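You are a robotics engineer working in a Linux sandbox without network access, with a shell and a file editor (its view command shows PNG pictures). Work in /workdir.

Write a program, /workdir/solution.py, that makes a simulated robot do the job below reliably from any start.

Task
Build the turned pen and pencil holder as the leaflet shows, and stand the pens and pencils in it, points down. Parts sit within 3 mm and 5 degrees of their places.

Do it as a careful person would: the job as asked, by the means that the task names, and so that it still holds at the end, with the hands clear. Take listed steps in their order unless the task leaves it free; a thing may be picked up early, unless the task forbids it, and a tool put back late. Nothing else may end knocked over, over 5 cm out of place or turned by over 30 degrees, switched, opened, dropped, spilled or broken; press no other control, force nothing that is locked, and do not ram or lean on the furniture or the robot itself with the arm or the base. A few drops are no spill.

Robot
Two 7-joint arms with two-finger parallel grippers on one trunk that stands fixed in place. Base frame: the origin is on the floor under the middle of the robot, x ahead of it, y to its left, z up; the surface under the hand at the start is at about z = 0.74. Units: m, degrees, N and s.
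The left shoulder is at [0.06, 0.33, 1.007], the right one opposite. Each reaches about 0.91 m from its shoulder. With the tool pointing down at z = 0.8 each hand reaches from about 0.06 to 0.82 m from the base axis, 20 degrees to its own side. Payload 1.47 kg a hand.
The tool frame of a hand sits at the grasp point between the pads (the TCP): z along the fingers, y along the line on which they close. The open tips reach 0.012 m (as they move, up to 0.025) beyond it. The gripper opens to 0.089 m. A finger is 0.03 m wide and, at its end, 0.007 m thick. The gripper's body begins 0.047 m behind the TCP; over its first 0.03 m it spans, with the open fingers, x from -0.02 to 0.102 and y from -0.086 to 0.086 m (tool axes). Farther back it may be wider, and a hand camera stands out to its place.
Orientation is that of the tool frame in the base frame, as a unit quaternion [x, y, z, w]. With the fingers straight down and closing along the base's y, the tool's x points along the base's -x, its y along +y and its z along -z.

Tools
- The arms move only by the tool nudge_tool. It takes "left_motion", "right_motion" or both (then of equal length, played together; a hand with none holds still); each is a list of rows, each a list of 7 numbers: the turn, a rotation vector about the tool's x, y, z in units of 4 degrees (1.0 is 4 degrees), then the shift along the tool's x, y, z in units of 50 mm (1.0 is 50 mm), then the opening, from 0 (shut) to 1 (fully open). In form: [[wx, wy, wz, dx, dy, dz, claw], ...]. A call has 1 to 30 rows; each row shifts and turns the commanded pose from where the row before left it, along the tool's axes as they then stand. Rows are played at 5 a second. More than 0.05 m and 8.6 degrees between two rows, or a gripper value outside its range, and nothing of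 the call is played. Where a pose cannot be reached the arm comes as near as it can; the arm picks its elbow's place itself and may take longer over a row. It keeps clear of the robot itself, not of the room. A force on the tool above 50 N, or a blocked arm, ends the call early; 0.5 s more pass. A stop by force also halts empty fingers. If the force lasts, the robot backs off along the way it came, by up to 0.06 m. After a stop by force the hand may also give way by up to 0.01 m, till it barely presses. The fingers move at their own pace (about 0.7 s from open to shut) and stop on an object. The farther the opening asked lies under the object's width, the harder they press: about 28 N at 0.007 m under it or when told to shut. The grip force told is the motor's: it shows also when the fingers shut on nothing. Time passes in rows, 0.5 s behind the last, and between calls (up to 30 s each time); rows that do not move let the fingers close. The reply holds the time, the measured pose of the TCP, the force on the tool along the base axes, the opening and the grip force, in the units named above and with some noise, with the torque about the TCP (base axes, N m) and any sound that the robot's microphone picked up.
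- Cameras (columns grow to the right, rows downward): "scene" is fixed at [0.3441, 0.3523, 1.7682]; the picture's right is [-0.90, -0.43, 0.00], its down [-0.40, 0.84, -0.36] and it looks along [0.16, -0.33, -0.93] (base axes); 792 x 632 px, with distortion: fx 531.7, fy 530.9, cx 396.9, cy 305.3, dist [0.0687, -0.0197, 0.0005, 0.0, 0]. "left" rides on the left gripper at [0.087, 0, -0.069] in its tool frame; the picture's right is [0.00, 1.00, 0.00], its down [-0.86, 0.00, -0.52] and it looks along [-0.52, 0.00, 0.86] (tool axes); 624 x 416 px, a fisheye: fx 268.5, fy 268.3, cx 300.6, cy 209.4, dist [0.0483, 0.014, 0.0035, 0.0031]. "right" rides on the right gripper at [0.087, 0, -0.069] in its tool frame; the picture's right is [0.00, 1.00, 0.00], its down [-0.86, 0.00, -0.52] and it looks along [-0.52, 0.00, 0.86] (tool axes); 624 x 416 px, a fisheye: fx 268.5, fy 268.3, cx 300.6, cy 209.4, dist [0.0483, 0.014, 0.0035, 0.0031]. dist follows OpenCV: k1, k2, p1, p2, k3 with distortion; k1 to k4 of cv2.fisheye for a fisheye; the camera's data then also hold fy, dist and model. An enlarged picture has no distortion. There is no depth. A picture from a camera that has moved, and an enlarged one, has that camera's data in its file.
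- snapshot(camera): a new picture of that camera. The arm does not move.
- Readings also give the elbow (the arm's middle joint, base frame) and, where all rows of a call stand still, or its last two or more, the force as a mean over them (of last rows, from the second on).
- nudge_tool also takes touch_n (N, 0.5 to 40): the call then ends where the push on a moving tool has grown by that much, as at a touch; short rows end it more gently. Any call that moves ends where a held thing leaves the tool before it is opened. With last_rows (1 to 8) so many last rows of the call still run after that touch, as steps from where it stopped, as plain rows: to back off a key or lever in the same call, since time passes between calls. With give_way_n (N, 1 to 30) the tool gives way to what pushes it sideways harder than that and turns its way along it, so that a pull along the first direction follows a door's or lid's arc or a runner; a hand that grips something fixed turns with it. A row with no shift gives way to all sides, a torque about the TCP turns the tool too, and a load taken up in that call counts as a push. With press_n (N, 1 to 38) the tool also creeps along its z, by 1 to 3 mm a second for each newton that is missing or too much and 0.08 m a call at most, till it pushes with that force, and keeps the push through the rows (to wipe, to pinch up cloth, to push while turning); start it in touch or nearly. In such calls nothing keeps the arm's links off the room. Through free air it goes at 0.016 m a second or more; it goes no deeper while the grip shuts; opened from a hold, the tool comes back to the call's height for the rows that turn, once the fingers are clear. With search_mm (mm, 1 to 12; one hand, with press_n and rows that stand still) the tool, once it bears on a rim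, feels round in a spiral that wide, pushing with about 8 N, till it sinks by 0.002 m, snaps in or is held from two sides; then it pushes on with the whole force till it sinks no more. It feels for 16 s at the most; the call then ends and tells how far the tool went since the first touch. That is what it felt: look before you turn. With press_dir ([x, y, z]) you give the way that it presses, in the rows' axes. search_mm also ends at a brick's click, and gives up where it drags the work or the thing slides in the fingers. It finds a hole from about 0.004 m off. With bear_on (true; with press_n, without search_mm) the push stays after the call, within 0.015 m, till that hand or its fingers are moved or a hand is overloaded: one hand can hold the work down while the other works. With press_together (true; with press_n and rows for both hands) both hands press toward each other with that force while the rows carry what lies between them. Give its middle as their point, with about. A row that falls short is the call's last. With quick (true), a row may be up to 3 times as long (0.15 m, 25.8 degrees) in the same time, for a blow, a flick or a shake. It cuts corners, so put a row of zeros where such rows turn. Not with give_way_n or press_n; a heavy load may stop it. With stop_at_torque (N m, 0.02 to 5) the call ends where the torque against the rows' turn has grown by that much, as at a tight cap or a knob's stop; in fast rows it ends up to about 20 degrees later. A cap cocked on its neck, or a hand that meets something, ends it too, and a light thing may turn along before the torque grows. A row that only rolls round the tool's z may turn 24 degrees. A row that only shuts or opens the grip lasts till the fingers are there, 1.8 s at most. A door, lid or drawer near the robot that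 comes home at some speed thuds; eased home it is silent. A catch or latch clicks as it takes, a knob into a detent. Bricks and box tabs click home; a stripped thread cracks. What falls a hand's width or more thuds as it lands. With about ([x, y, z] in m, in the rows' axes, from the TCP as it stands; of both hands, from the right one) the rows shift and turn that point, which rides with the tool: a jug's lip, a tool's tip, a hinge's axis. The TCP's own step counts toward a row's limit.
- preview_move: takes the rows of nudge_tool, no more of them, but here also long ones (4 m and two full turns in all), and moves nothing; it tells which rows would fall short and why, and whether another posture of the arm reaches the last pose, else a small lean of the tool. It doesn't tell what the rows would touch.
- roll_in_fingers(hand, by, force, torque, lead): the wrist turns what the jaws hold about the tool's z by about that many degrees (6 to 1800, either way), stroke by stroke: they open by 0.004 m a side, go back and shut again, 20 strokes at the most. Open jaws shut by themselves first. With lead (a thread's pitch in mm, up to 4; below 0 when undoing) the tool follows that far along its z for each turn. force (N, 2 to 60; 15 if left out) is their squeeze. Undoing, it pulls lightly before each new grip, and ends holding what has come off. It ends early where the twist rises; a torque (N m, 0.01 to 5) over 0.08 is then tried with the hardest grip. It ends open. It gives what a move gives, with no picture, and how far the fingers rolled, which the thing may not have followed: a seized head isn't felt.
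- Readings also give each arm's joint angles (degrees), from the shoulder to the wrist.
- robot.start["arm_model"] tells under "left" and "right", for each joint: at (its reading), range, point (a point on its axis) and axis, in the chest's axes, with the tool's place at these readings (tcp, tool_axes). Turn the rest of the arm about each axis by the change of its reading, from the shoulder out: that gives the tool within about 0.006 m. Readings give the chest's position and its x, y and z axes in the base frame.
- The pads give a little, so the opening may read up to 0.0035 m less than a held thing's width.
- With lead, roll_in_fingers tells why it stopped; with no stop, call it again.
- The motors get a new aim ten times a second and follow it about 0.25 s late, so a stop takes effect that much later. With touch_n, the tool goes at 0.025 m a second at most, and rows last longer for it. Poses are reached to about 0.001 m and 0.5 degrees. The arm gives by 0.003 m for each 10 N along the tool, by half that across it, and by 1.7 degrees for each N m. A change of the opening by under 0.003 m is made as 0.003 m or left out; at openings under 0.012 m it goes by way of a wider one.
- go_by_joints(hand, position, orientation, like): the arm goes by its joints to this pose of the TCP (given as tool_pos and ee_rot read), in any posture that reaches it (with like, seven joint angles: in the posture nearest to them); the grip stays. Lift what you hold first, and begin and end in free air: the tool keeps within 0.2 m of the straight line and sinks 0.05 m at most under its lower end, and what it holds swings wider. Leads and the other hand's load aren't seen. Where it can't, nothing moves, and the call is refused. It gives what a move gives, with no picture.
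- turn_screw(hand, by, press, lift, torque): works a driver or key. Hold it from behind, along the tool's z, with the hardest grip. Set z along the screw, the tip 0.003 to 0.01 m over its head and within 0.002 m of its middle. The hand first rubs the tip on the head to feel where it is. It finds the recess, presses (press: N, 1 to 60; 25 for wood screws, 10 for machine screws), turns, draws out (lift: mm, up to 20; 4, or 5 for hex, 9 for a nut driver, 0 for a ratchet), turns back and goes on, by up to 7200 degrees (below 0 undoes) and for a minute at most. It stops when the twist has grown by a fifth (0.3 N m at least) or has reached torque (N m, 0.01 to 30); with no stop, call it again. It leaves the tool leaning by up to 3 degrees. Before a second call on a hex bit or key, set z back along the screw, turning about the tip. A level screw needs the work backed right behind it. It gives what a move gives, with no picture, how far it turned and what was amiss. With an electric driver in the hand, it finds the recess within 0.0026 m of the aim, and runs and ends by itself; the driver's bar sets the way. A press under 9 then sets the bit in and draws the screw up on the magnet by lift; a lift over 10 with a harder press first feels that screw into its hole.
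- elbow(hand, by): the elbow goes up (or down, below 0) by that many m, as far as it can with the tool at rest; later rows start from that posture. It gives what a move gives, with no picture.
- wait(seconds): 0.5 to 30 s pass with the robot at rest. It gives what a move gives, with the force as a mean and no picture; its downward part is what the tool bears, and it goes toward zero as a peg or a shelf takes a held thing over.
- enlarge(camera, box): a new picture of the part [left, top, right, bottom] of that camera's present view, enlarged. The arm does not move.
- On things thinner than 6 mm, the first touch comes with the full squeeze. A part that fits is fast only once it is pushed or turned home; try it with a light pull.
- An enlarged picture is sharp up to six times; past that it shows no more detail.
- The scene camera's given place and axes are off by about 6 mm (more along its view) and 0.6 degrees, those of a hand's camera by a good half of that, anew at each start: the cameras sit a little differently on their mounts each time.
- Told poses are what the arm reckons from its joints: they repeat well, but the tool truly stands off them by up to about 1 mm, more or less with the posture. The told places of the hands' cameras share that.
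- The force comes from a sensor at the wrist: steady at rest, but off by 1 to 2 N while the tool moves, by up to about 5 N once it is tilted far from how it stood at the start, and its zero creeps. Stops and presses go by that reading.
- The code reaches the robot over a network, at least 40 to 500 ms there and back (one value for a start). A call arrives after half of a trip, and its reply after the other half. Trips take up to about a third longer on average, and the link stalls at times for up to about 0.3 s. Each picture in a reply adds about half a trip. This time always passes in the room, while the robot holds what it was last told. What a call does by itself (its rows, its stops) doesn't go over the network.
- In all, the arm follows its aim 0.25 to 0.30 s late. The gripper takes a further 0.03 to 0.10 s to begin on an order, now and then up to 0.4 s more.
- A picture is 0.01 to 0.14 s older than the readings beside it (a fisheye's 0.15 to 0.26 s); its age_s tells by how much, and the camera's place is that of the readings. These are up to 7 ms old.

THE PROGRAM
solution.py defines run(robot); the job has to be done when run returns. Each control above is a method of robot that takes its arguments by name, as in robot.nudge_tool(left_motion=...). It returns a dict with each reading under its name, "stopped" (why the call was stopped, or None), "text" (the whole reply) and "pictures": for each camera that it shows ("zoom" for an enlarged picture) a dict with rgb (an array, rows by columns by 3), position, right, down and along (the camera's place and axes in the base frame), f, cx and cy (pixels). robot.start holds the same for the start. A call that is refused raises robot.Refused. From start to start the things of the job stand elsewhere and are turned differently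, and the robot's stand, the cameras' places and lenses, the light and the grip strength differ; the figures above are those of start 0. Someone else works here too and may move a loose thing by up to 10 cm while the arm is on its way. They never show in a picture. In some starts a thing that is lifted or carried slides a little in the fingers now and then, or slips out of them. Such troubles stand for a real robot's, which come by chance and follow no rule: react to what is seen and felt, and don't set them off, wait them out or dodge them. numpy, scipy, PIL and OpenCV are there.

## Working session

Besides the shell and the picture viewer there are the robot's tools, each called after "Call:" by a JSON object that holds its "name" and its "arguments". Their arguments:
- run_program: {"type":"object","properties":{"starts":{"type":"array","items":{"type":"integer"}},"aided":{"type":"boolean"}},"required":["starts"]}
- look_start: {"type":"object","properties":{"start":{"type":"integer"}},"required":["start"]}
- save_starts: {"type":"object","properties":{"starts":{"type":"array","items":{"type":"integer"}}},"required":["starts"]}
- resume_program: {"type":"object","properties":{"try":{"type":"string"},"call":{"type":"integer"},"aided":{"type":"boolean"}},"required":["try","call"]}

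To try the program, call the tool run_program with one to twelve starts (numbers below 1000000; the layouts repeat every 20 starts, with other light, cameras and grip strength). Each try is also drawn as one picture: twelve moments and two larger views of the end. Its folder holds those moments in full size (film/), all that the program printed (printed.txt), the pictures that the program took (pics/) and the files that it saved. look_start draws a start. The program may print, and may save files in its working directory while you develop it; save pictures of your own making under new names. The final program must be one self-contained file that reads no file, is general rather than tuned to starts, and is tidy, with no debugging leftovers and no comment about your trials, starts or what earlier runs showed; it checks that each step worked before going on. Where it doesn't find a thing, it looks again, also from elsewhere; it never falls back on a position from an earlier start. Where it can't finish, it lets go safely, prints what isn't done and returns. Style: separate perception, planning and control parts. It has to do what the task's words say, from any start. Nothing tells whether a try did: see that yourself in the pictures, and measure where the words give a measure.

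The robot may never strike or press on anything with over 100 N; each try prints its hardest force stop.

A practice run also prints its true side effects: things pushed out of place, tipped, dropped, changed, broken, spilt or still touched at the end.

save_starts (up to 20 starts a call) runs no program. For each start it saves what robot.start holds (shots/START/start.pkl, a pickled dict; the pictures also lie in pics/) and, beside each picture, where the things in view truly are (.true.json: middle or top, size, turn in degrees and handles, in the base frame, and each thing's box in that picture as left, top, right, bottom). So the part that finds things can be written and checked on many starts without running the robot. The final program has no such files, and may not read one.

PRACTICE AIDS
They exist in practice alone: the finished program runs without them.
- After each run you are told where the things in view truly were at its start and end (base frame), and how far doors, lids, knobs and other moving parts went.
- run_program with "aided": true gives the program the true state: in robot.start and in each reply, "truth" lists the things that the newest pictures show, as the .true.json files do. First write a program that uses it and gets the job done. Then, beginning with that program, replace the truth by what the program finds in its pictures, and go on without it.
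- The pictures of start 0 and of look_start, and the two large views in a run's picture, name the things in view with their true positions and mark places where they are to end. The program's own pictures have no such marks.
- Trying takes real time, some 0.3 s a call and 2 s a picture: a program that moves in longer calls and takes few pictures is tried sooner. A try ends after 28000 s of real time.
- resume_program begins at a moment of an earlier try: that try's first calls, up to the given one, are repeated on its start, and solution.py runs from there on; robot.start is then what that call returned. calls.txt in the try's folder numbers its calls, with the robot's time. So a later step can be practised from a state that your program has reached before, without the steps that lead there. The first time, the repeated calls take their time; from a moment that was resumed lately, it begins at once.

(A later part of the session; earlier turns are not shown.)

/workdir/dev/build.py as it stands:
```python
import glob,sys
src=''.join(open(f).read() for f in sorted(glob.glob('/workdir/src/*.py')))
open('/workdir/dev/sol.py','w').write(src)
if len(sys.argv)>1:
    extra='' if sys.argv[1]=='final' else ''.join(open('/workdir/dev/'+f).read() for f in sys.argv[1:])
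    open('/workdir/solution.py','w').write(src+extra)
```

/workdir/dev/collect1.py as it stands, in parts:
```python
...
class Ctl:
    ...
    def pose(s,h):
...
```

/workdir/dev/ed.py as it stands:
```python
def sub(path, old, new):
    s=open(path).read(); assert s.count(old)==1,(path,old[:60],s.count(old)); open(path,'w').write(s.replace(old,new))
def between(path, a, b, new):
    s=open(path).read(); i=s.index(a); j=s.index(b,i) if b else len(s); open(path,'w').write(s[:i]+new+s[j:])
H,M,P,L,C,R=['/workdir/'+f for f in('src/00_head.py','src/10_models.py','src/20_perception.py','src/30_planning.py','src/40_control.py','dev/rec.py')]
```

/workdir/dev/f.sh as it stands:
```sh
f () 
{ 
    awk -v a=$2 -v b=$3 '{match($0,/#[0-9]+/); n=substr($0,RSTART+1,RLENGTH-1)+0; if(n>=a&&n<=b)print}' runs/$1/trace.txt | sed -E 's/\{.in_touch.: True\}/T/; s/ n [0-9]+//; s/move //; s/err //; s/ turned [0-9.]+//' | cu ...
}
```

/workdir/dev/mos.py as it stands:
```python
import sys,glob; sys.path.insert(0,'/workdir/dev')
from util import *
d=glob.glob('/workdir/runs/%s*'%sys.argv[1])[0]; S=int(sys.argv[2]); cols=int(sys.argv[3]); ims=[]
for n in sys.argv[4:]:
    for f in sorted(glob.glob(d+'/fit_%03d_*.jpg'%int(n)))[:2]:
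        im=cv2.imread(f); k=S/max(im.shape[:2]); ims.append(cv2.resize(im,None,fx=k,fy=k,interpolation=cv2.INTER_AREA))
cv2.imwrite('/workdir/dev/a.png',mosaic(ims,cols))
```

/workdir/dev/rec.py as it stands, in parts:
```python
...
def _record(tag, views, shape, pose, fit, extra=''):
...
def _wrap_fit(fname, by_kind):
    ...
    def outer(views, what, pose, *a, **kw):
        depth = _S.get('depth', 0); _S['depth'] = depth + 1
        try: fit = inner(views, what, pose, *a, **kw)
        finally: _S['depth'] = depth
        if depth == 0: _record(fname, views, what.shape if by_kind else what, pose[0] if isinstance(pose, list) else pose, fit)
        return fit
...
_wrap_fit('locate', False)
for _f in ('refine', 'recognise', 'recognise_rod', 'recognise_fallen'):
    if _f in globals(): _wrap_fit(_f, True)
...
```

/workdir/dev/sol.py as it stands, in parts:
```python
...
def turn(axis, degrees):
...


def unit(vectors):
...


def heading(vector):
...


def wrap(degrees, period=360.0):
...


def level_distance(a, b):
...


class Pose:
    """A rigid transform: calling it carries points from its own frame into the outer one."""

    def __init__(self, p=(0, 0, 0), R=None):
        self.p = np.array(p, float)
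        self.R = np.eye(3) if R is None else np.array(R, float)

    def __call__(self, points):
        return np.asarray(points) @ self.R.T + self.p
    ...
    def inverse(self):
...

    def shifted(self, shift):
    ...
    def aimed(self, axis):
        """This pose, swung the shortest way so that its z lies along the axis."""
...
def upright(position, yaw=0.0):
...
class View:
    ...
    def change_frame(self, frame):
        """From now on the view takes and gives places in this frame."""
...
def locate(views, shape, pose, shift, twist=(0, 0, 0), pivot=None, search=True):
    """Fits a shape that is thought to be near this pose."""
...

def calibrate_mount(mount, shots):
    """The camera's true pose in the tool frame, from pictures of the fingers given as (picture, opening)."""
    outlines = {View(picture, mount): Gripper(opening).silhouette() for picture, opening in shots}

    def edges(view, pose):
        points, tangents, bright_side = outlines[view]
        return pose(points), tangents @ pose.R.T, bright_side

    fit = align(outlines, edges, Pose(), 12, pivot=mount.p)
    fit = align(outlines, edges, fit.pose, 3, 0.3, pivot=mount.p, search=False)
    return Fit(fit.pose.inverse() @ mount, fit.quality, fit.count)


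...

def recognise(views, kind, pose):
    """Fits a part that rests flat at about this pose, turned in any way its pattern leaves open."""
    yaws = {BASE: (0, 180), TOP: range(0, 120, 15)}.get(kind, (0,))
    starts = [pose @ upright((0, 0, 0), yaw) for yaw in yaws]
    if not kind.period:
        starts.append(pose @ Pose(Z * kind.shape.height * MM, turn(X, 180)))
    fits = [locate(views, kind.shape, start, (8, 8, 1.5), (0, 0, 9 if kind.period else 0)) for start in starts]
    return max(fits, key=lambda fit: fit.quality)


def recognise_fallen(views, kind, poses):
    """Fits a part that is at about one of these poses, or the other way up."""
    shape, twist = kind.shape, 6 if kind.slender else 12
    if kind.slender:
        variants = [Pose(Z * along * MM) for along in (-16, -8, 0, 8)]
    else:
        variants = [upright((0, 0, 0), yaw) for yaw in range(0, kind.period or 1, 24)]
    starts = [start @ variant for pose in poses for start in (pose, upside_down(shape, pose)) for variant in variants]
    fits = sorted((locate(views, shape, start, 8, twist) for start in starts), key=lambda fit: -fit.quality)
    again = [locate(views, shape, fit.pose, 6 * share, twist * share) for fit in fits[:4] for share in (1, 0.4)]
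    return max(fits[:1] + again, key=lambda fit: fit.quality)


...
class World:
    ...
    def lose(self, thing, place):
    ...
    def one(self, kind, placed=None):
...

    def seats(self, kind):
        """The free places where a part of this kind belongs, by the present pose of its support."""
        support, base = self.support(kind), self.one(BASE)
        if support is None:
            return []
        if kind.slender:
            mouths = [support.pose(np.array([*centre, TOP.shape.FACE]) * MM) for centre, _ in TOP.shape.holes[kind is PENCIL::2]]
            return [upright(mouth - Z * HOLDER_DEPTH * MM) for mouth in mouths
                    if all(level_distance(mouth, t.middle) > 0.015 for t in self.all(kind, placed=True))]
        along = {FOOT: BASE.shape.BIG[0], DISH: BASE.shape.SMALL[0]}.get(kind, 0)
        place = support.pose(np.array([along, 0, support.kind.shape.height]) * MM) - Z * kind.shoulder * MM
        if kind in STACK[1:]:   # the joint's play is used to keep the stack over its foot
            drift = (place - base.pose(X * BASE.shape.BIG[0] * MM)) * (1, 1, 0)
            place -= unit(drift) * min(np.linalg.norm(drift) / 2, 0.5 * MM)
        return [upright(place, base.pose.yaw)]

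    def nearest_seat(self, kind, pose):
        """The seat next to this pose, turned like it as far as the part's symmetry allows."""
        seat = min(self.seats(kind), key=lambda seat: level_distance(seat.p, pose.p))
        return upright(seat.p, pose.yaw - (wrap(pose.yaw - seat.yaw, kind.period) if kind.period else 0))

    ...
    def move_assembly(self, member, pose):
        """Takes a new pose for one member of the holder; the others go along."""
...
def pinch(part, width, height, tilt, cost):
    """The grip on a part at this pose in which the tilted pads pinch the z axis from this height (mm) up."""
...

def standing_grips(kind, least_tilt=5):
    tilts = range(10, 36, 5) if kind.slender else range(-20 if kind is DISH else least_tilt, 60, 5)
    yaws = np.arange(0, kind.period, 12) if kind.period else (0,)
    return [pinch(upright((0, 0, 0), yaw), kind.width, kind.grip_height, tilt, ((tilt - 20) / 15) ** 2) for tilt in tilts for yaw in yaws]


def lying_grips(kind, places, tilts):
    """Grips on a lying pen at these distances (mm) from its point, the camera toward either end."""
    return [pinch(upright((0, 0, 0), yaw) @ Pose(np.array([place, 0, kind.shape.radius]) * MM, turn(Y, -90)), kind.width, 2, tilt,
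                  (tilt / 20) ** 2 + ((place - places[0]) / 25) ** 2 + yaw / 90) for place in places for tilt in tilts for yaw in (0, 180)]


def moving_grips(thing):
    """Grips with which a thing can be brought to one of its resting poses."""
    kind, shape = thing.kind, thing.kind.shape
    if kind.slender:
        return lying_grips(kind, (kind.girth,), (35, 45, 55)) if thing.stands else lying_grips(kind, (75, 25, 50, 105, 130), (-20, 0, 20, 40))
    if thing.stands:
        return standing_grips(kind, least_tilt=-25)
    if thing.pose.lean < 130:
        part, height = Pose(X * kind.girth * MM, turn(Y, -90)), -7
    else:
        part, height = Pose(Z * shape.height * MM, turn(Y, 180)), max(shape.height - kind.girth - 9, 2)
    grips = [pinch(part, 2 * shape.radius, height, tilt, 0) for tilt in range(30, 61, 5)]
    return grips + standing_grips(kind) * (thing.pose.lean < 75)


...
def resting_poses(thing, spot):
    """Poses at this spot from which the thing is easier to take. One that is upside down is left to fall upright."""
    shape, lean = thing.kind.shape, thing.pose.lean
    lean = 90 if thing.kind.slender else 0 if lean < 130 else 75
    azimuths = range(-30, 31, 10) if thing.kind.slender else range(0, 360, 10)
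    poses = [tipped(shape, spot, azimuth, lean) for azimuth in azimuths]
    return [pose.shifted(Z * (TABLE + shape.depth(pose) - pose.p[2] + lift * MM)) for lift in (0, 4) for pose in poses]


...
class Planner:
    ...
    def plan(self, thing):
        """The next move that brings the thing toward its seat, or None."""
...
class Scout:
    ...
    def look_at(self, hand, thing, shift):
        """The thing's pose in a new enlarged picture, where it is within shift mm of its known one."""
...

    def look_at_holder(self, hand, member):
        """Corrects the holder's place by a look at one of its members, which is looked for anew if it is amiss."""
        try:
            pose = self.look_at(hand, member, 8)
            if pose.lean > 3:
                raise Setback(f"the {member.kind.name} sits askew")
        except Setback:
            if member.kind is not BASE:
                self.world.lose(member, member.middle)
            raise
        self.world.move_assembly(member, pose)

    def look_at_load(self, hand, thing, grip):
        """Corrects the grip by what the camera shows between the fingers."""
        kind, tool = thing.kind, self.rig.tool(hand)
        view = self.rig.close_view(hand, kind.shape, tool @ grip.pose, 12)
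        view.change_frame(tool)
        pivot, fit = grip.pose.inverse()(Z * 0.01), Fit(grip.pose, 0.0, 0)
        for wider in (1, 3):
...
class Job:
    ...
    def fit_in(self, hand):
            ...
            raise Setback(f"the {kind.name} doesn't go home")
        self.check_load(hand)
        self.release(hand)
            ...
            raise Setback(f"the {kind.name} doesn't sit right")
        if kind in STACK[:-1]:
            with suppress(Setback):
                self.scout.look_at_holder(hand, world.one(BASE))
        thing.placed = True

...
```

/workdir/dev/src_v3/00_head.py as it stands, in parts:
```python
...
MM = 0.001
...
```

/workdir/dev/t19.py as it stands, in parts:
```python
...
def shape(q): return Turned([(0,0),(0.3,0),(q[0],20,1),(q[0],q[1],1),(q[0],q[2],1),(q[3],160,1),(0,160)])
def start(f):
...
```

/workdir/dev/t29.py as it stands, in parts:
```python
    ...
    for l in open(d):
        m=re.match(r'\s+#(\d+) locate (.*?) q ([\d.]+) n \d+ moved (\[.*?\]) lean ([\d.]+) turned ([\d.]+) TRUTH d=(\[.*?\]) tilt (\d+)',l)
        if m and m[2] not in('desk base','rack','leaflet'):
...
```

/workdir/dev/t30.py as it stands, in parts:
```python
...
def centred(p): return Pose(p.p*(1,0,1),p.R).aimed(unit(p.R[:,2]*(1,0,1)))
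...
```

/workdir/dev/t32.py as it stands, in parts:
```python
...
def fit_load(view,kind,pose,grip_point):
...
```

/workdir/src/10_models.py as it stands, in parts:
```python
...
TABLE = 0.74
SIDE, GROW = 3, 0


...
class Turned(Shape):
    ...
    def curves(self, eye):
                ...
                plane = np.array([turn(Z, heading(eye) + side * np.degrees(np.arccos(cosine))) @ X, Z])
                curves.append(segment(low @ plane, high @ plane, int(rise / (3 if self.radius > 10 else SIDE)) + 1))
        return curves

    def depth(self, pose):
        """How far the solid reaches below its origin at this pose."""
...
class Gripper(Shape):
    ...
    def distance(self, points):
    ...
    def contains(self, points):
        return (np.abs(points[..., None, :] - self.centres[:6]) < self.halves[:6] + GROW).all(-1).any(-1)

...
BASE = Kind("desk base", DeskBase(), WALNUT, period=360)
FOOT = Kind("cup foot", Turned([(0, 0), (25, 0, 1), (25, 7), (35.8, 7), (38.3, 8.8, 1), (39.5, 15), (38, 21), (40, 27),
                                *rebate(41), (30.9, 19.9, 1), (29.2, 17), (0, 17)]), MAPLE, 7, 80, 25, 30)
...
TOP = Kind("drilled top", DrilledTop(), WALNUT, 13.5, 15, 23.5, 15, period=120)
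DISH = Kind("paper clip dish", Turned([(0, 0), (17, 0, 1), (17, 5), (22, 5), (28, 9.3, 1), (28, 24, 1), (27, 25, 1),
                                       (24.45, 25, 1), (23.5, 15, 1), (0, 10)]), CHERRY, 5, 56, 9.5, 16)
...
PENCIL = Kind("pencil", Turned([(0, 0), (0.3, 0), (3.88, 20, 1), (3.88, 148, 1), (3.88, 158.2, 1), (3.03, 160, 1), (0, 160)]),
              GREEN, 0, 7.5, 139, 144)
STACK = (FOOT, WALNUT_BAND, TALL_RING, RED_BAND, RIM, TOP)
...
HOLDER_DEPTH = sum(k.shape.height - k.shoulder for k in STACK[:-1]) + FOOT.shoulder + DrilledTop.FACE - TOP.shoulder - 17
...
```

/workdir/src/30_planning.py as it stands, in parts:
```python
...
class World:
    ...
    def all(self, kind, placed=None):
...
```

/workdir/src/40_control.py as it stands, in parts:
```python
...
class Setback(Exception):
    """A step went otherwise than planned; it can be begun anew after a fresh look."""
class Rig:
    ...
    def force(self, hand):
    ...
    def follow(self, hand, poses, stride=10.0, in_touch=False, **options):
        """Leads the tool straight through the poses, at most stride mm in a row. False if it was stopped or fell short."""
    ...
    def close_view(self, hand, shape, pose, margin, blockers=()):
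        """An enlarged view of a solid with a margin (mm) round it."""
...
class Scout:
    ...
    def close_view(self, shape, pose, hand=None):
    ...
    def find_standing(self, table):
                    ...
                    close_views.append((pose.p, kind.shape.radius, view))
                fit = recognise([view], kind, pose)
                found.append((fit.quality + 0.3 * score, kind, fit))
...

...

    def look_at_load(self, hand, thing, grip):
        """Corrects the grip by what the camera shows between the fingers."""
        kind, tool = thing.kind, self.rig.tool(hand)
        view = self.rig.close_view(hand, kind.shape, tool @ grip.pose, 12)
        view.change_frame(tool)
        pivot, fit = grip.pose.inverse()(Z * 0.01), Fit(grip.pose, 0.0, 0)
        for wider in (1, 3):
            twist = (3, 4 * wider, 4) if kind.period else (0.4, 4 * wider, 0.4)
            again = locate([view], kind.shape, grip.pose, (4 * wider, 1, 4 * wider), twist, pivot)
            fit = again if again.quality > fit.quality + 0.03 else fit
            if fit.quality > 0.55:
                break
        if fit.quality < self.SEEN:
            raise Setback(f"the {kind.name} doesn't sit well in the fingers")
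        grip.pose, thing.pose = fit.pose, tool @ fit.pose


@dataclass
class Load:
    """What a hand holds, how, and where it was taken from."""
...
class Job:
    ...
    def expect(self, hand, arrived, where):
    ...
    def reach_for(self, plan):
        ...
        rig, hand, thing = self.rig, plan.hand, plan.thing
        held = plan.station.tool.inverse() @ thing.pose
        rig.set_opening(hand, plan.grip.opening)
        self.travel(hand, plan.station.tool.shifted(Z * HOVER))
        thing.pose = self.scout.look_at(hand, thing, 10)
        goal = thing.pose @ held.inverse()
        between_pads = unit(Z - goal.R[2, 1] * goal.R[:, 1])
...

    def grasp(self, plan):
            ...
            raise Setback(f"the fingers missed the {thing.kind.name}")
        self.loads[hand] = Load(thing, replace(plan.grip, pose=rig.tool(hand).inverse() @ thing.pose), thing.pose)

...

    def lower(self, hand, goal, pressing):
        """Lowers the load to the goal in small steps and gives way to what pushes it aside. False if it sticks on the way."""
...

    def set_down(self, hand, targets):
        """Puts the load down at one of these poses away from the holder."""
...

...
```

```bash
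cd /workdir/dev && python3 - <<'E'
from ed import *
sub(M, "int(rise / (3 if self.radius > 10 else SIDE)) + 1", "int(rise / (3 if self.radius > 10 else 6)) + 1")
sub(M, "SIDE, GROW = 3, 0\n", "")
sub(M, "< self.halves[:6] + GROW).all(-1)", "< self.halves[:6] + 0.6).all(-1)")
sub(P, "def calibrate_mount(", '''def fit_load(view, kind, pose, pinched):
    """Fits a part held at the pinched point, in a level frame whose y is the line on which the fingers close.

    It counts as having slid down, or turned between the pads, only if that fits clearly better."""
    pivot, roll = pose.inverse()(pinched), 4 if kind.period else 0.3
    fit = locate([view], kind.shape, pose, 0.7, (0.3, 0.3, roll), pivot)
    for shift, twist, margin in [((0.7, 0.7, 10), 0.3, 0.04), ((0.7, 0.7, 3), 7, 0.03), ((8, 0.7, 12), 14, 0.08)]:
        again = locate([view], kind.shape, fit.pose, shift, (0.3, twist, roll), pivot)
        fit = again if again.quality > fit.quality + margin else fit
    return fit


def calibrate_mount(''')
between(P, "def recognise(views, kind, pose):", "def recognise_fallen(", '''def recognise(views, kind, pose, may_be_upset):
    """Fits a part that rests flat on the table at about this pose, turned in any way its pattern leaves open."""
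    yaws = {BASE: (0, 180), TOP: range(0, 120, 15)}.get(kind, (0,))
    starts = [pose @ upright((0, 0, 0), yaw) for yaw in yaws]
    if may_be_upset and not kind.period:
        starts.append(pose @ Pose(Z * kind.shape.height * MM, turn(X, 180)))
    fits = [locate(views, kind.shape, start, (8, 8, 1.5), (0, 0, 9 if kind.period else 0)) for start in starts]
    return max(fits, key=lambda fit: fit.quality - 0.025 * abs(fit.pose.p[2] - kind.shape.depth(fit.pose) - TABLE) / MM)


''')
sub(C, "recognise([view], kind, pose)", "recognise([view], kind, pose, kind in world.last_seen)")
between(C, "    def look_at_load(self, hand, thing, grip):", "@dataclass\nclass Load", '''    def look_at_load(self, hand, thing, grip):
        """Corrects the grip by what the camera shows between the fingers."""
        tool = self.rig.tool(hand)
        level = upright(tool.p, heading(tool.R[:, 1]) - 90)
        view = self.rig.close_view(hand, thing.kind.shape, tool @ grip.pose, 12)
        view.change_frame(level)
        hand_pose = level.inverse() @ tool
        fit = fit_load(view, thing.kind, hand_pose @ grip.pose, hand_pose(Z * 0.01))
        if fit.quality < self.SEEN:
            raise Setback(f"the {thing.kind.name} doesn't sit well in the fingers")
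        grip.pose, thing.pose = hand_pose.inverse() @ fit.pose, level @ fit.pose


''')
sub(C, '''        held = plan.station.tool.inverse() @ thing.pose
        rig.set_opening''', '''        thing.pose = plan.station.tool @ plan.grip.pose
        rig.set_opening''')
sub(C, "goal = thing.pose @ held.inverse()", "goal = thing.pose @ plan.grip.pose.inverse()")
sub(C, '''        self.loads[hand] = Load(thing, replace(plan.grip, pose=rig.tool(hand).inverse() @ thing.pose), thing.pose)''',
'''        held = centred(thing.kind, rig.tool(hand).inverse() @ thing.pose)
        self.loads[hand] = Load(thing, replace(plan.grip, pose=held), thing.pose)''')
sub(L, "def standing_grips(", '''def centred(kind, pose):
    """The pose in the tool frame that a part at this one takes when the pads close on it."""
    return Pose(pose.p * (1, 0, 1), pose.R).aimed(unit(pose.R[:, 2] * (1, 0, 1)))


def standing_grips(''')
sub(L, "def centred(kind, pose):", "def centred(pose):")
sub(C, "centred(thing.kind, rig.tool", "centred(rig.tool")
between(C, "    def lower(self, hand, goal, pressing):", "    def set_down(", '''    def lower(self, hand, goal, stride):
        """Lowers the load to the goal by at most stride mm at a time, and gives way to what pushes it aside.

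        False if it sticks on the way."""
        rig, idle = self.rig, self.rig.force(hand)
        for _ in range(40):
            push, off = rig.force(hand) - idle, rig.tool(hand).p - goal.p
            if off[2] < 0.7 * MM or push[2] > (1.5 if off[2] < 2 * MM else 7):
                break
            aside = 0.35 * MM * push if np.hypot(*push[:2]) > 1.2 else -0.6 * off
            step = min(off[2], (2.5 if push[2] > 1 else stride) * MM)
            self.expect(hand, rig.shift(hand, aside * (1, 1, 0) - Z * step, 5, in_touch=True), "when lowering")
        if (rig.force(hand) - idle)[2] > 1.5:
            rig.follow(hand, [rig.tool(hand)], in_touch=True)
        return rig.tool(hand).p[2] - goal.p[2] < 2 * MM

''')
E
grep -n "lower(" ../src/40_control.py; grep -n "_wrap_fit\|_S\['frame'\]" rec.py | cut -c1-150
```

```text
406:    def lower(self, hand, goal, stride):
428:            self.lower(hand, goal, pressing=True)
463:        if not self.lower(hand, goal, pressing=not kind.slender):
40:    name = _NAMES.get(id(shape), '?'); w = _S['frame'] @ fit.pose if fit.pose.p[2] < 0.5 else fit.pose
50:def _wrap_fit(fname, by_kind):
59:_wrap_fit('locate', False)
61:    if _f in globals(): _wrap_fit(_f, True)
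66:def _rcf(self, frame): _S['frame'] = frame; _cf(self, frame)
```

```bash
cd /workdir/dev && python3 - <<'E'
from ed import *
between(C, "    def look_at_holder(self, hand, member):", "    def look_at_load(", '''    def look_at_holder(self, hand, member):
        """Corrects the holder's place, and that of one member within it. A member that is amiss counts as lost."""
        world, base = self.world, self.world.one(BASE)
        try:
            pose = self.look_at(hand, member, 8)
            if pose.lean > 3:
                raise Setback(f"the {member.kind.name} sits askew")
        except Setback:
            if member is not base:
                world.lose(member, member.middle)
            raise
        world.move_assembly(member, pose)
        if member is not base:
            with suppress(Setback):
                world.move_assembly(base, self.look_at(hand, base, 4))
            member.pose = pose

''')
sub(C, "self.lower(hand, goal, pressing=True)", "self.lower(hand, goal.shifted(-Z * 0.004), 2)")
sub(C, '''        if not self.lower(hand, goal, pressing=not kind.slender):''', '''        stages = [(goal.shifted(entry - Z * 0.02), 5), (goal, 15)] if kind.slender else [(goal, 3)]
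        if not all(self.lower(hand, *stage) for stage in stages):''')
sub(C, '''        if kind in STACK[:-1]:
            with suppress(Setback):
                self.scout.look_at_holder(hand, world.one(BASE))
''', '')
between(L, "    def seats(self, kind):", "    def nearest_seat(", '''    def seats(self, kind):
        """The free places where a part of this kind belongs, by the present pose of its support.

        The play in the joints is used to bring the stack over its foot and the top's holes into line with the base."""
        support, base = self.support(kind), self.one(BASE)
        if support is None:
            return []
        axis = base.pose(X * BASE.shape.BIG[0] * MM)
        if kind.slender:
            ideal = upright([*axis[:2], support.pose.p[2]], support.pose.yaw - wrap(support.pose.yaw - base.pose.yaw, TOP.period))
            holes = [np.array([*centre, TOP.shape.FACE]) * MM for centre, _ in TOP.shape.holes[kind is PENCIL::2]]
            mouths = [drawn(support.pose(hole), ideal(hole), 2 * MM) for hole in holes]
            return [upright(mouth - Z * HOLDER_DEPTH * MM) for mouth in mouths
                    if all(level_distance(mouth, t.middle) > 0.015 for t in self.all(kind, placed=True))]
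        along = {FOOT: BASE.shape.BIG[0], DISH: BASE.shape.SMALL[0]}.get(kind, 0)
        place = support.pose(np.array([along, 0, support.kind.shape.height]) * MM) - Z * kind.shoulder * MM
        return [upright(drawn(place, axis, 0.7 * MM) if kind in STACK else place, base.pose.yaw)]

''')
sub(H, "class Pose:", '''def drawn(point, goal, most):
    """The point, moved level toward the goal by no more than this distance."""
    return point + unit((goal - point) * (1, 1, 0)) * min(level_distance(point, goal), most)


class Pose:''')
sub(R, "('refine', 'recognise', 'recognise_rod', 'recognise_fallen')", "('refine', 'recognise', 'fit_load', 'recognise_fallen')")
sub(R, "if depth == 0: _record(fname, views,", "if depth == 0: _record(fname, views if isinstance(views, list) else [views],")
E
cd /workdir; sed -i 's/ locate (/ (?:locate|fit_load) (/' dev/t29.py; python3 dev/build.py rec.py; python3 -c "import sys; sys.path.insert(0,'dev'); import sol"
```

```text
(no output)
```

Call:
{"name": "run_program", "arguments": {"starts": [41,50,53,54], "aided": true}}

```text
start 41: the program ran to its end; ended at 37 s after 31 calls; force stops 0; side effects: none; picture: runs/020_start41/film.png
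truly, at the start (base frame, m): desk base middle [0.578, 0.05, 0.75], turned -88.0 degrees; cup foot middle [0.501, 0.24, 0.76], turned -5.0 degrees; walnut band middle [0.729, 0.324, 0.748], turned -76.0 degrees; tall maple ring middle [0.616, 0.212, 0.757], turned 103.0 degrees; red band middle [0.477, 0.418, 0.748], turned -122.0 degrees; grooved cup rim middle [0.724, 0.071, 0.751], turned 142.0 degrees; drilled top middle [0.457, -0.18, 0.76], turned -113.0 degrees; paper clip dish middle [0.407, 0.106, 0.752], turned -132.0 degrees; turned pen middle [0.563, -0.251, 0.819], turned 119.0 degrees; green pencil middle [0.596, -0.231, 0.826], turned 119.0 degrees; turned pen middle [0.631, -0.212, 0.819], turned 119.0 degrees; green pencil middle [0.666, -0.191, 0.826], turned 119.0 degrees; turned pen middle [0.702, -0.174, 0.819], turned 119.0 degrees; green pencil middle [0.736, -0.154, 0.826], turned 119.0 degrees; star knob middle [0.515, -0.415, 0.752], turned 90.0 degrees; drying block middle [0.65, -0.202, 0.765], turned -61.0 degrees
truly, at the end (base frame, m): desk base middle [0.578, 0.05, 0.75], turned -88.0 degrees; cup foot middle [0.501, 0.24, 0.76], turned -5.0 degrees; walnut band middle [0.729, 0.324, 0.748], turned -76.0 degrees; tall maple ring middle [0.616, 0.212, 0.757], turned 103.0 degrees; red band middle [0.477, 0.418, 0.748], turned -122.0 degrees; grooved cup rim middle [0.724, 0.071, 0.751], turned 142.0 degrees; drilled top middle [0.457, -0.18, 0.76], turned -113.0 degrees; paper clip dish middle [0.407, 0.106, 0.752], turned -132.0 degrees; turned pen middle [0.563, -0.251, 0.819], turned 119.0 degrees; green pencil middle [0.596, -0.231, 0.826], turned 119.0 degrees; turned pen middle [0.631, -0.212, 0.819], turned 119.0 degrees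; green pencil middle [0.666, -0.191, 0.826], turned 119.0 degrees; turned pen middle [0.702, -0.174, 0.819], turned 119.0 degrees; green pencil middle [0.736, -0.154, 0.826], turned 119.0 degrees; drying block middle [0.65, -0.202, 0.765], turned -61.0 degrees; star knob middle [0.515, -0.415, 0.752], turned 90.0 degrees
 - kind.shape.depth(fit.pose) - TABLE) / MM)
                                                                               ^^^^^^^^^^^^^^^^
AttributeError: 'DeskBase' object has no attribute 'depth'

start 50: the program ran to its end; ended at 44 s after 30 calls; force stops 0; side effects: none; picture: runs/020_start50/film.png
truly, at the start (base frame, m): desk base middle [0.561, -0.06, 0.75], turned -89.0 degrees; cup foot middle [0.397, -0.016, 0.76], turned -73.0 degrees; walnut band middle [0.696, 0.35, 0.748], turned -90.0 degrees; tall maple ring middle [0.666, 0.165, 0.757], turned 32.0 degrees; red band middle [0.536, 0.186, 0.748], turned 76.0 degrees; grooved cup rim middle [0.719, -0.095, 0.751], turned -162.0 degrees; drilled top middle [0.686, -0.24, 0.76], turned -149.0 degrees; paper clip dish middle [0.679, 0.017, 0.752], turned 149.0 degrees; turned pen middle [0.522, -0.342, 0.819], turned 87.0 degrees; green pencil middle [0.56, -0.342, 0.826], turned 87.0 degrees; turned pen middle [0.6, -0.344, 0.819], turned 87.0 degrees; green pencil middle [0.641, -0.344, 0.826], turned 87.0 degrees; turned pen middle [0.68, -0.348, 0.819], turned 87.0 degrees; green pencil middle [0.72, -0.349, 0.826], turned 87.0 degrees; drying block middle [0.622, -0.345, 0.765], turned -93.0 degrees; star knob middle [0.515, -0.515, 0.752], turned 90.0 degrees
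truly, at the end (base frame, m): desk base middle [0.561, -0.06, 0.75], turned -89.0 degrees; cup foot middle [0.397, -0.016, 0.76], turned -73.0 degrees; walnut band middle [0.696, 0.35, 0.748], turned -90.0 degrees; tall maple ring middle [0.666, 0.165, 0.757], turned 32.0 degrees; red band middle [0.536, 0.186, 0.748], turned 76.0 degrees; grooved cup rim middle [0.719, -0.095, 0.751], turned -162.0 degrees; drilled top middle [0.686, -0.24, 0.76], turned -149.0 degrees; paper clip dish middle [0.679, 0.017, 0.752], turned 149.0 degrees; turned pen middle [0.522, -0.342, 0.819], turned 87.0 degrees; green pencil middle [0.56, -0.342, 0.826], turned 87.0 degrees; turned pen middle [0.6, -0.344, 0.819], turned 87.0 degrees; green pencil middle [0.641, -0.344, 0.826], turned 87.0 degrees; turned pen middle [0.68, -0.348, 0.819], turned 87.0 degrees; green pencil middle [0.72, -0.349, 0.826], turned 87.0 degrees; drying block middle [0.622, -0.345, 0.765], turned -93.0 degrees
 - kind.shape.depth(fit.pose) - TABLE) / MM)
                                                                               ^^^^^^^^^^^^^^^^
AttributeError: 'DeskBase' object has no attribute 'depth'

start 53: the program ran to its end; ended at 42 s after 33 calls; force stops 0; side effects: none; picture: runs/020_start53/film.png
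truly, at the start (base frame, m): desk base middle [0.576, 0.07, 0.75], turned -51.0 degrees; cup foot middle [0.561, 0.249, 0.76], turned 148.0 degrees; walnut band middle [0.739, 0.418, 0.748], turned 77.0 degrees; tall maple ring middle [0.678, 0.267, 0.757], turned 86.0 degrees; red band middle [0.603, 0.489, 0.748], turned 104.0 degrees; grooved cup rim middle [0.768, 0.154, 0.751], turned -75.0 degrees; drilled top middle [0.678, -0.274, 0.76], turned 70.0 degrees; paper clip dish middle [0.797, -0.078, 0.752], turned 82.0 degrees; turned pen middle [0.49, -0.105, 0.819], turned 85.0 degrees; green pencil middle [0.529, -0.108, 0.826], turned 85.0 degrees; turned pen middle [0.569, -0.111, 0.819], turned 85.0 degrees; green pencil middle [0.609, -0.113, 0.826], turned 85.0 degrees; turned pen middle [0.649, -0.118, 0.819], turned 85.0 degrees; green pencil middle [0.688, -0.121, 0.826], turned 85.0 degrees; drying block middle [0.59, -0.113, 0.765], turned -95.0 degrees; star knob middle [0.565, -0.415, 0.752], turned 90.0 degrees
truly, at the end (base frame, m): desk base middle [0.576, 0.07, 0.75], turned -51.0 degrees; cup foot middle [0.561, 0.249, 0.76], turned 148.0 degrees; walnut band middle [0.739, 0.418, 0.748], turned 77.0 degrees; tall maple ring middle [0.678, 0.267, 0.757], turned 86.0 degrees; red band middle [0.603, 0.489, 0.748], turned 104.0 degrees; grooved cup rim middle [0.768, 0.154, 0.751], turned -75.0 degrees; drilled top middle [0.678, -0.274, 0.76], turned 70.0 degrees; paper clip dish middle [0.797, -0.078, 0.752], turned 82.0 degrees; turned pen middle [0.49, -0.105, 0.819], turned 85.0 degrees; green pencil middle [0.529, -0.108, 0.826], turned 85.0 degrees; turned pen middle [0.569, -0.111, 0.819], turned 85.0 degrees; green pencil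 middle [0.609, -0.113, 0.826], turned 85.0 degrees; turned pen middle [0.649, -0.118, 0.819], turned 85.0 degrees; green pencil middle [0.688, -0.121, 0.826], turned 85.0 degrees; drying block middle [0.59, -0.113, 0.765], turned -95.0 degrees; star knob middle [0.565, -0.415, 0.752], turned 90.0 degrees
 - kind.shape.depth(fit.pose) - TABLE) / MM)
                                                                               ^^^^^^^^^^^^^^^^
AttributeError: 'DeskBase' object has no attribute 'depth'

start 54: the program ran to its end; ended at 46 s after 31 calls; force stops 0; side effects: none; picture: runs/020_start54/film.png
truly, at the start (base frame, m): desk base middle [0.62, 0.15, 0.75], turned -90.0 degrees; cup foot middle [0.598, 0.37, 0.76], turned 178.0 degrees; walnut band middle [0.747, 0.547, 0.748], turned 36.0 degrees; tall maple ring middle [0.449, 0.174, 0.757], turned -143.0 degrees; red band middle [0.37, 0.335, 0.748], turned 98.0 degrees; grooved cup rim middle [0.727, 0.315, 0.751], turned 152.0 degrees; drilled top middle [0.764, 0.025, 0.76], turned 155.0 degrees; paper clip dish middle [0.889, -0.079, 0.752], turned 57.0 degrees; turned pen middle [0.565, -0.172, 0.819], turned 110.0 degrees; green pencil middle [0.601, -0.157, 0.826], turned 110.0 degrees; turned pen middle [0.638, -0.144, 0.819], turned 110.0 degrees; green pencil middle [0.676, -0.128, 0.826], turned 110.0 degrees; turned pen middle [0.714, -0.116, 0.819], turned 110.0 degrees; green pencil middle [0.751, -0.102, 0.826], turned 110.0 degrees; star knob middle [0.565, -0.315, 0.752], turned 90.0 degrees; drying block middle [0.658, -0.136, 0.765], turned -70.0 degrees
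truly, at the end (base frame, m): desk base middle [0.62, 0.15, 0.75], turned -90.0 degrees; cup foot middle [0.598, 0.37, 0.76], turned 178.0 degrees; walnut band middle [0.747, 0.547, 0.748], turned 36.0 degrees; tall maple ring middle [0.449, 0.174, 0.757], turned -143.0 degrees; red band middle [0.37, 0.335, 0.748], turned 98.0 degrees; grooved cup rim middle [0.727, 0.315, 0.751], turned 152.0 degrees; drilled top middle [0.764, 0.025, 0.76], turned 155.0 degrees; paper clip dish middle [0.889, -0.079, 0.752], turned 57.0 degrees; turned pen middle [0.565, -0.172, 0.819], turned 110.0 degrees; green pencil middle [0.601, -0.157, 0.826], turned 110.0 degrees; turned pen middle [0.638, -0.144, 0.819], turned 110.0 degrees; green pencil middle [0.676, -0.128, 0.826], turned 110.0 degrees; turned pen middle [0.714, -0.116, 0.819], turned 110.0 degrees; green pencil middle [0.751, -0.102, 0.826], turned 110.0 degrees; star knob middle [0.565, -0.315, 0.752], turned 90.0 degrees; drying block middle [0.658, -0.136, 0.765], turned -70.0 degrees
 - kind.shape.depth(fit.pose) - TABLE) / MM)
                                                                               ^^^^^^^^^^^^^^^^
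AttributeError: 'DeskBase' object has no attribute 'depth'
```

```bash
cd /workdir/dev && python3 - <<'E'
from ed import *
between(P, "    fits = [locate(views, kind.shape, start, (8, 8, 1.5)", "def recognise_fallen(", '''    fits = [(locate(views, kind.shape, start, (8, 8, 1.5), (0, 0, 9 if kind.period else 0)), start.p[2]) for start in starts]
    return max(fits, key=lambda entry: entry[0].quality - 0.025 * abs(entry[0].pose.p[2] - entry[1]) / MM)[0]


''')
E
cd /workdir; python3 dev/build.py rec.py; rm -rf runs/020_* runs/019_*
```

```text
(no output)
```

Call:
{"name": "run_program", "arguments": {"starts": [54], "aided": true}}

```text
start 54: the program ran to its end; ended at 2033 s after 1263 calls; force stops 0; side effects: none; picture: runs/021_start54/film.png
truly, at the start (base frame, m): desk base middle [0.62, 0.15, 0.75], turned -90.0 degrees; cup foot middle [0.598, 0.37, 0.76], turned 178.0 degrees; walnut band middle [0.747, 0.547, 0.748], turned 36.0 degrees; tall maple ring middle [0.449, 0.174, 0.757], turned -143.0 degrees; red band middle [0.37, 0.335, 0.748], turned 98.0 degrees; grooved cup rim middle [0.727, 0.315, 0.751], turned 152.0 degrees; drilled top middle [0.764, 0.025, 0.76], turned 155.0 degrees; paper clip dish middle [0.889, -0.079, 0.752], turned 57.0 degrees; turned pen middle [0.565, -0.172, 0.819], turned 110.0 degrees; green pencil middle [0.601, -0.157, 0.826], turned 110.0 degrees; turned pen middle [0.638, -0.144, 0.819], turned 110.0 degrees; green pencil middle [0.676, -0.128, 0.826], turned 110.0 degrees; turned pen middle [0.714, -0.116, 0.819], turned 110.0 degrees; green pencil middle [0.751, -0.102, 0.826], turned 110.0 degrees; star knob middle [0.565, -0.315, 0.752], turned 90.0 degrees; drying block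 middle [0.658, -0.136, 0.765], turned -70.0 degrees
truly, at the end (base frame, m): desk base middle [0.62, 0.15, 0.75], turned -90.0 degrees; cup foot middle [0.62, 0.188, 0.773], turned -165.0 degrees; walnut band middle [0.62, 0.189, 0.797], turned -29.0 degrees; tall maple ring middle [0.62, 0.189, 0.817], turned -153.0 degrees; red band middle [0.62, 0.188, 0.838], turned 69.0 degrees; grooved cup rim middle [0.621, 0.188, 0.852], turned 142.0 degrees; drilled top middle [0.621, 0.188, 0.869], turned 150.0 degrees; paper clip dish middle [0.62, 0.098, 0.767], turned 75.0 degrees; turned pen middle [0.621, 0.166, 0.842], turned 131.0 degrees; green pencil middle [0.602, 0.177, 0.85], turned 131.0 degrees; turned pen middle [0.602, 0.199, 0.842], turned 87.0 degrees; green pencil middle [0.639, 0.177, 0.85], turned -66.0 degrees; turned pen middle [0.639, 0.198, 0.842], turned -71.0 degrees; green pencil middle [0.621, 0.209, 0.85], turned -33.0 degrees; steel collar middle [0.565, -0.405, 0.745], turned 90.0 degrees; star knob middle [0.565, -0.315, 0.752], turned 90.0 degrees
Setback: the cup foot has slipped out of the fingers.
Setback: the walnut band isn't where it was expected.
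Setback: the fingers missed the pen.
Setback: the fingers missed the pen.
Setback: the fingers missed the pen.
Setback: go_by_joints was refused: it found no way there; nothing moved.
The holder is built and the pens and pencils stand in it.
```

```bash
cd /workdir; grep -E "PLAN|SETBACK|END|STOCK|REFUSED|STOPPED" runs/021_start54/trace.txt | cut -c1-150 | sed -E 's/STOPPED stopped in row [0-9]+//' | head -70
```

```text
#36 STOCK 4 views, missing [] 14s
#36 PLAN cup foot seat [0.598, 0.37, 0.76] lean 0 cost 0.13 left tilt 15 az 0 t=37
  #50  (left hand): the held thing left the tool; the commanded pose is now the measured one
#50 SETBACK the cup foot has slipped out of the fingers
#75 STOCK 4 views, missing [] 13s
#75 PLAN cup foot seat [0.593, 0.373, 0.759] lean 0 cost 1.37 left tilt 20 az -30 t=96
#114 PLAN walnut band seat [0.747, 0.548, 0.746] lean 0 cost 0.01 left tilt 20 az 20 t=168
#119 SETBACK the walnut band isn't where it was expected
#145 STOCK 4 views, missing [] 12s
#145 PLAN walnut band seat [0.823, 0.579, 0.746] lean 0 cost 0.62 left tilt 25 az 20 t=198
#186 PLAN tall maple ring seat [0.449, 0.174, 0.756] lean 0 cost 0.55 right tilt 20 az 50 t=275
#223 PLAN red band seat [0.37, 0.335, 0.747] lean 0 cost 5.55 right tilt 20 az 70 t=333
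#255 PLAN grooved cup rim seat [0.728, 0.316, 0.75] lean 0 cost 0.01 left tilt 20 az 0 t=384
#295 PLAN drilled top seat [0.765, 0.025, 0.759] lean 0 cost 0.07 left tilt 20 az -13 t=444
#336 PLAN pencil move [0.752, -0.1, 0.826] lean 0 cost 8.84 right tilt 55 az -90 t=509
#409 STOCK 4 views, missing [] 10s
#409 PLAN pen move [0.71, -0.115, 0.818] lean 0 cost 7.63 right tilt 55 az -80 t=621
#424 SETBACK the fingers missed the pen
#450 STOCK 4 views, missing [] 11s
#450 PLAN pen move [0.712, -0.11, 0.818] lean 0 cost 13.41 right tilt 55 az -80 t=695
#465 SETBACK the fingers missed the pen
#490 STOCK 4 views, missing [] 11s
#490 PLAN pen move [0.71, -0.108, 0.818] lean 0 cost 14.15 left tilt 55 az 90 t=766
#505 SETBACK the fingers missed the pen
#530 STOCK 4 views, missing [] 11s
#530 PLAN pen move [0.712, -0.118, 0.818] lean 0 cost 12.09 right tilt 35 az 110 t=840
#605 STOCK 4 views, missing [] 12s
#605 PLAN pencil move [0.675, -0.125, 0.826] lean 0 cost 10.13 left tilt 55 az 80 t=966
#636 SETBACK go_by_joints was refused: it found no way there; nothing moved
  #635 REFUSED go_by_joints was refused: it found no way there; nothing moved
#686 STOCK 4 views, missing [] 13s
#686 PLAN pencil move [0.675, -0.125, 0.826] lean 0 cost 11.63 right tilt 55 az -70 t=1102
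#763 STOCK 4 views, missing [] 18s
#763 PLAN pen move [0.638, -0.143, 0.818] lean 0 cost 6.35 right tilt 55 az -60 t=1219
#843 STOCK 4 views, missing [] 19s
#843 PLAN paper clip dish seat [0.889, -0.078, 0.753] lean 0 cost 5.5 right tilt 50 az 40 t=1342
#881 PLAN pen seat [0.565, -0.172, 0.818] lean 0 cost 0.12 right tilt 25 az 20 t=1420
#924 PLAN pen hand over [0.401, 0.166, 0.746] lean 90 cost 0.96 right tilt 1 az 20 t=1490
  #935  (right hand): the force on the tool changed by as much as was asked; the commanded pose now l
#991 PLAN pen hand over [0.471, 0.089, 0.746] lean 89 cost 0.54 right tilt 1 az 10 t=1597
  #1007  (right hand): the force on the tool changed by as much as was asked; the commanded pose now l
#1063 PLAN pencil seat [0.6, -0.158, 0.826] lean 0 cost 1.42 right tilt 25 az 20 t=1712
#1103 PLAN pencil hand over [0.4, -0.128, 0.744] lean 90 cost 0.3 left tilt 0 az -30 t=1781
  #1121  (left hand): the force on the tool changed by as much as was asked; the commanded pose now li
#1180 PLAN pencil hand over [0.425, -0.002, 0.745] lean 89 cost 0.42 left tilt 1 az -9 t=1906
  #1197  (left hand): the force on the tool changed by as much as was asked; the commanded pose now li
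END cup  0.0/23 waln 1.0/47 tall 1.0/67 red  0.0/88 groo 1.0/102 dril 1.0/119 y0 pape 0.0/17 t92/1 g100/1 t92/1 g100/1 t92/1 g100/0
```

```bash
cd /workdir; . dev/f.sh; f 021_start54 409 425; f 021_start54 500 506; f 021_start54 620 640 | cut -c1-200; python3 dev/mos.py 021_start54 450 4 420 423 504 351
```

```text
  #409 recognise_fallen pencil q 0.65 moved [-3.66, -1.34, -5.04] lean 88.57 TRUTH d=[-0.5, -1.8, -3.2] tilt 90 
#409 UNSEATED pencil [-97.94, -192.45, -25.31] 89.25
#409 STOCK 4 views, missing [] 10s
#409 PLAN pen [0.71, -0.115, 0.818] lean 0 cost 7.63 right tilt 55 az -80 t=621
  #412 swing l 2 legs 25.3s top 1.100 to [0.421, 0.469, 1.1] [0.6, -0.8, -0.3] 0.19  [-18, -40, -7, 140, 10, 53, -29] off 0.79
  #419 swing r 5 legs 9.9s top 1.055 to [0.714, -0.141, 0.934] [-0.55, -0.17, 0.48] 0.16  [-6, 54, 10, 56, 46, 84, 70] off 0.87
  #420 refine pen q 0.6 moved [4.92, -1.04, -0.13] lean 1.08 TRUTH d=[-0.3, -0.7, -0.6] tilt 1 
  #421 r 11.3mm [-0.56, -0.21, 0.31] 0.24 F [-1.9, 1.9, -0.2]  
  #422 r 40.3mm [0.45, -0.74, -0.2] 0.26 F [-1.9, 1.6, -0.4]  {'touch_n': 6}
  #423 refine pen q 0.6 moved [-0.51, 2.01, -1.34] lean 0.93 TRUTH d=[-0.6, 1.4, -2.0] tilt 1 
#424 SETBACK the fingers missed the pen
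  #425 l 1.5mm [-0.1, 0.3, -0.5] 0.19 F [-0.2, -0.7, 0.9]  
  #500 swing l 5 legs 9.7s top 1.056 to [0.71, -0.081, 0.935] [0.2, 0.18, 1.18] 0.12  [13, 54, 15, 59, 49, 56, 86] off 0.53
  #501 refine pen q 0.59 moved [5.57, -21.22, -1.75] lean 10.97 TRUTH d=[0.0, -3.2, -2.6] tilt 6 
  #502 l 20.7mm [-0.02, 0.07, 0.06] 0.42 F [0.0, -1.0, 1.7]  
  #503 l 40.1mm [0.78, -0.34, -0.66] 0.21 F [0.0, -1.0, 2.0]  {'touch_n': 6}
  #504 refine pen q 0.65 moved [-0.07, -1.34, 1.68] lean 10.87 TRUTH d=[0.1, -4.6, -0.9] tilt 6 
#505 SETBACK the fingers missed the pen
  #506 l 50.7mm [0.48, -0.34, -0.96] 0.27 F [0.0, -1.3, 1.4]  
  #506 r 1.3mm [0.9, 0.8, 0.4] 0.27 F [-0.9, 1.2, -0.8]  
  #621 l 59.0mm [-0.04, 0.08, 0.88] 0.19 F [-0.6, -0.6, 1.7]  
#636 SETBACK go_by_joints was refused: it found no way there; nothing moved
  #635 REFUSED go_by_joints was refused: it found no way there; nothing moved
  #635 r 0.8mm [0.6, 0.6, 0.0] 0.09 F [-0.9, 1.0, -0.9]  
```

View /workdir/dev/a.png

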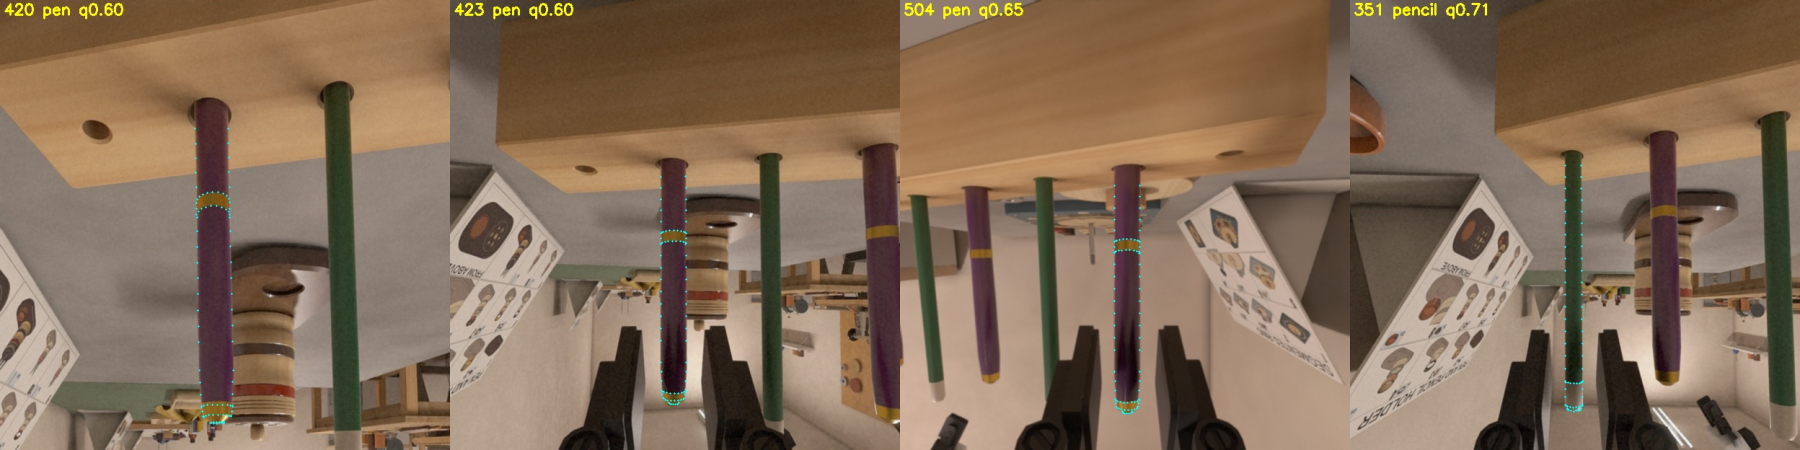

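```bash
cd /workdir/dev && python3 - <<'E'
from ed import *
between(L, "def lying_grips(", "def moving_grips(", '''def lying_grips(kind, places, tilts, height=2):
    """Grips on a lying pen at these distances (mm) from its point, the camera toward either end."""
    def lying(place, yaw):
        return upright((0, 0, 0), yaw) @ Pose(np.array([place, 0, kind.shape.radius]) * MM, turn(Y, -90))

    return [pinch(lying(place, yaw), kind.width, height, tilt, (tilt / 20) ** 2 + ((place - places[0]) / 25) ** 2 + yaw / 90)
            for place in places for tilt in tilts for yaw in (0, 180)]


''')
sub(L, '''        return lying_grips(kind, (kind.girth,), (35, 45, 55)) if thing.stands else lying_grips(kind, (75, 25, 50, 105, 130), (-20, 0, 20, 40))
''', '''        if thing.stands:
            return lying_grips(kind, (kind.girth - 8,), (35, 45, 55), height=-3)
        return lying_grips(kind, (75, 25, 50, 105, 130), (-20, 0, 20, 40))
''')
sub(L, "for lift in (0, 4) for pose in poses]", "for lift in (0, 4, 8) for pose in poses]")
E
cd /workdir; python3 dev/build.py rec.py
```

```text
(no output)
```

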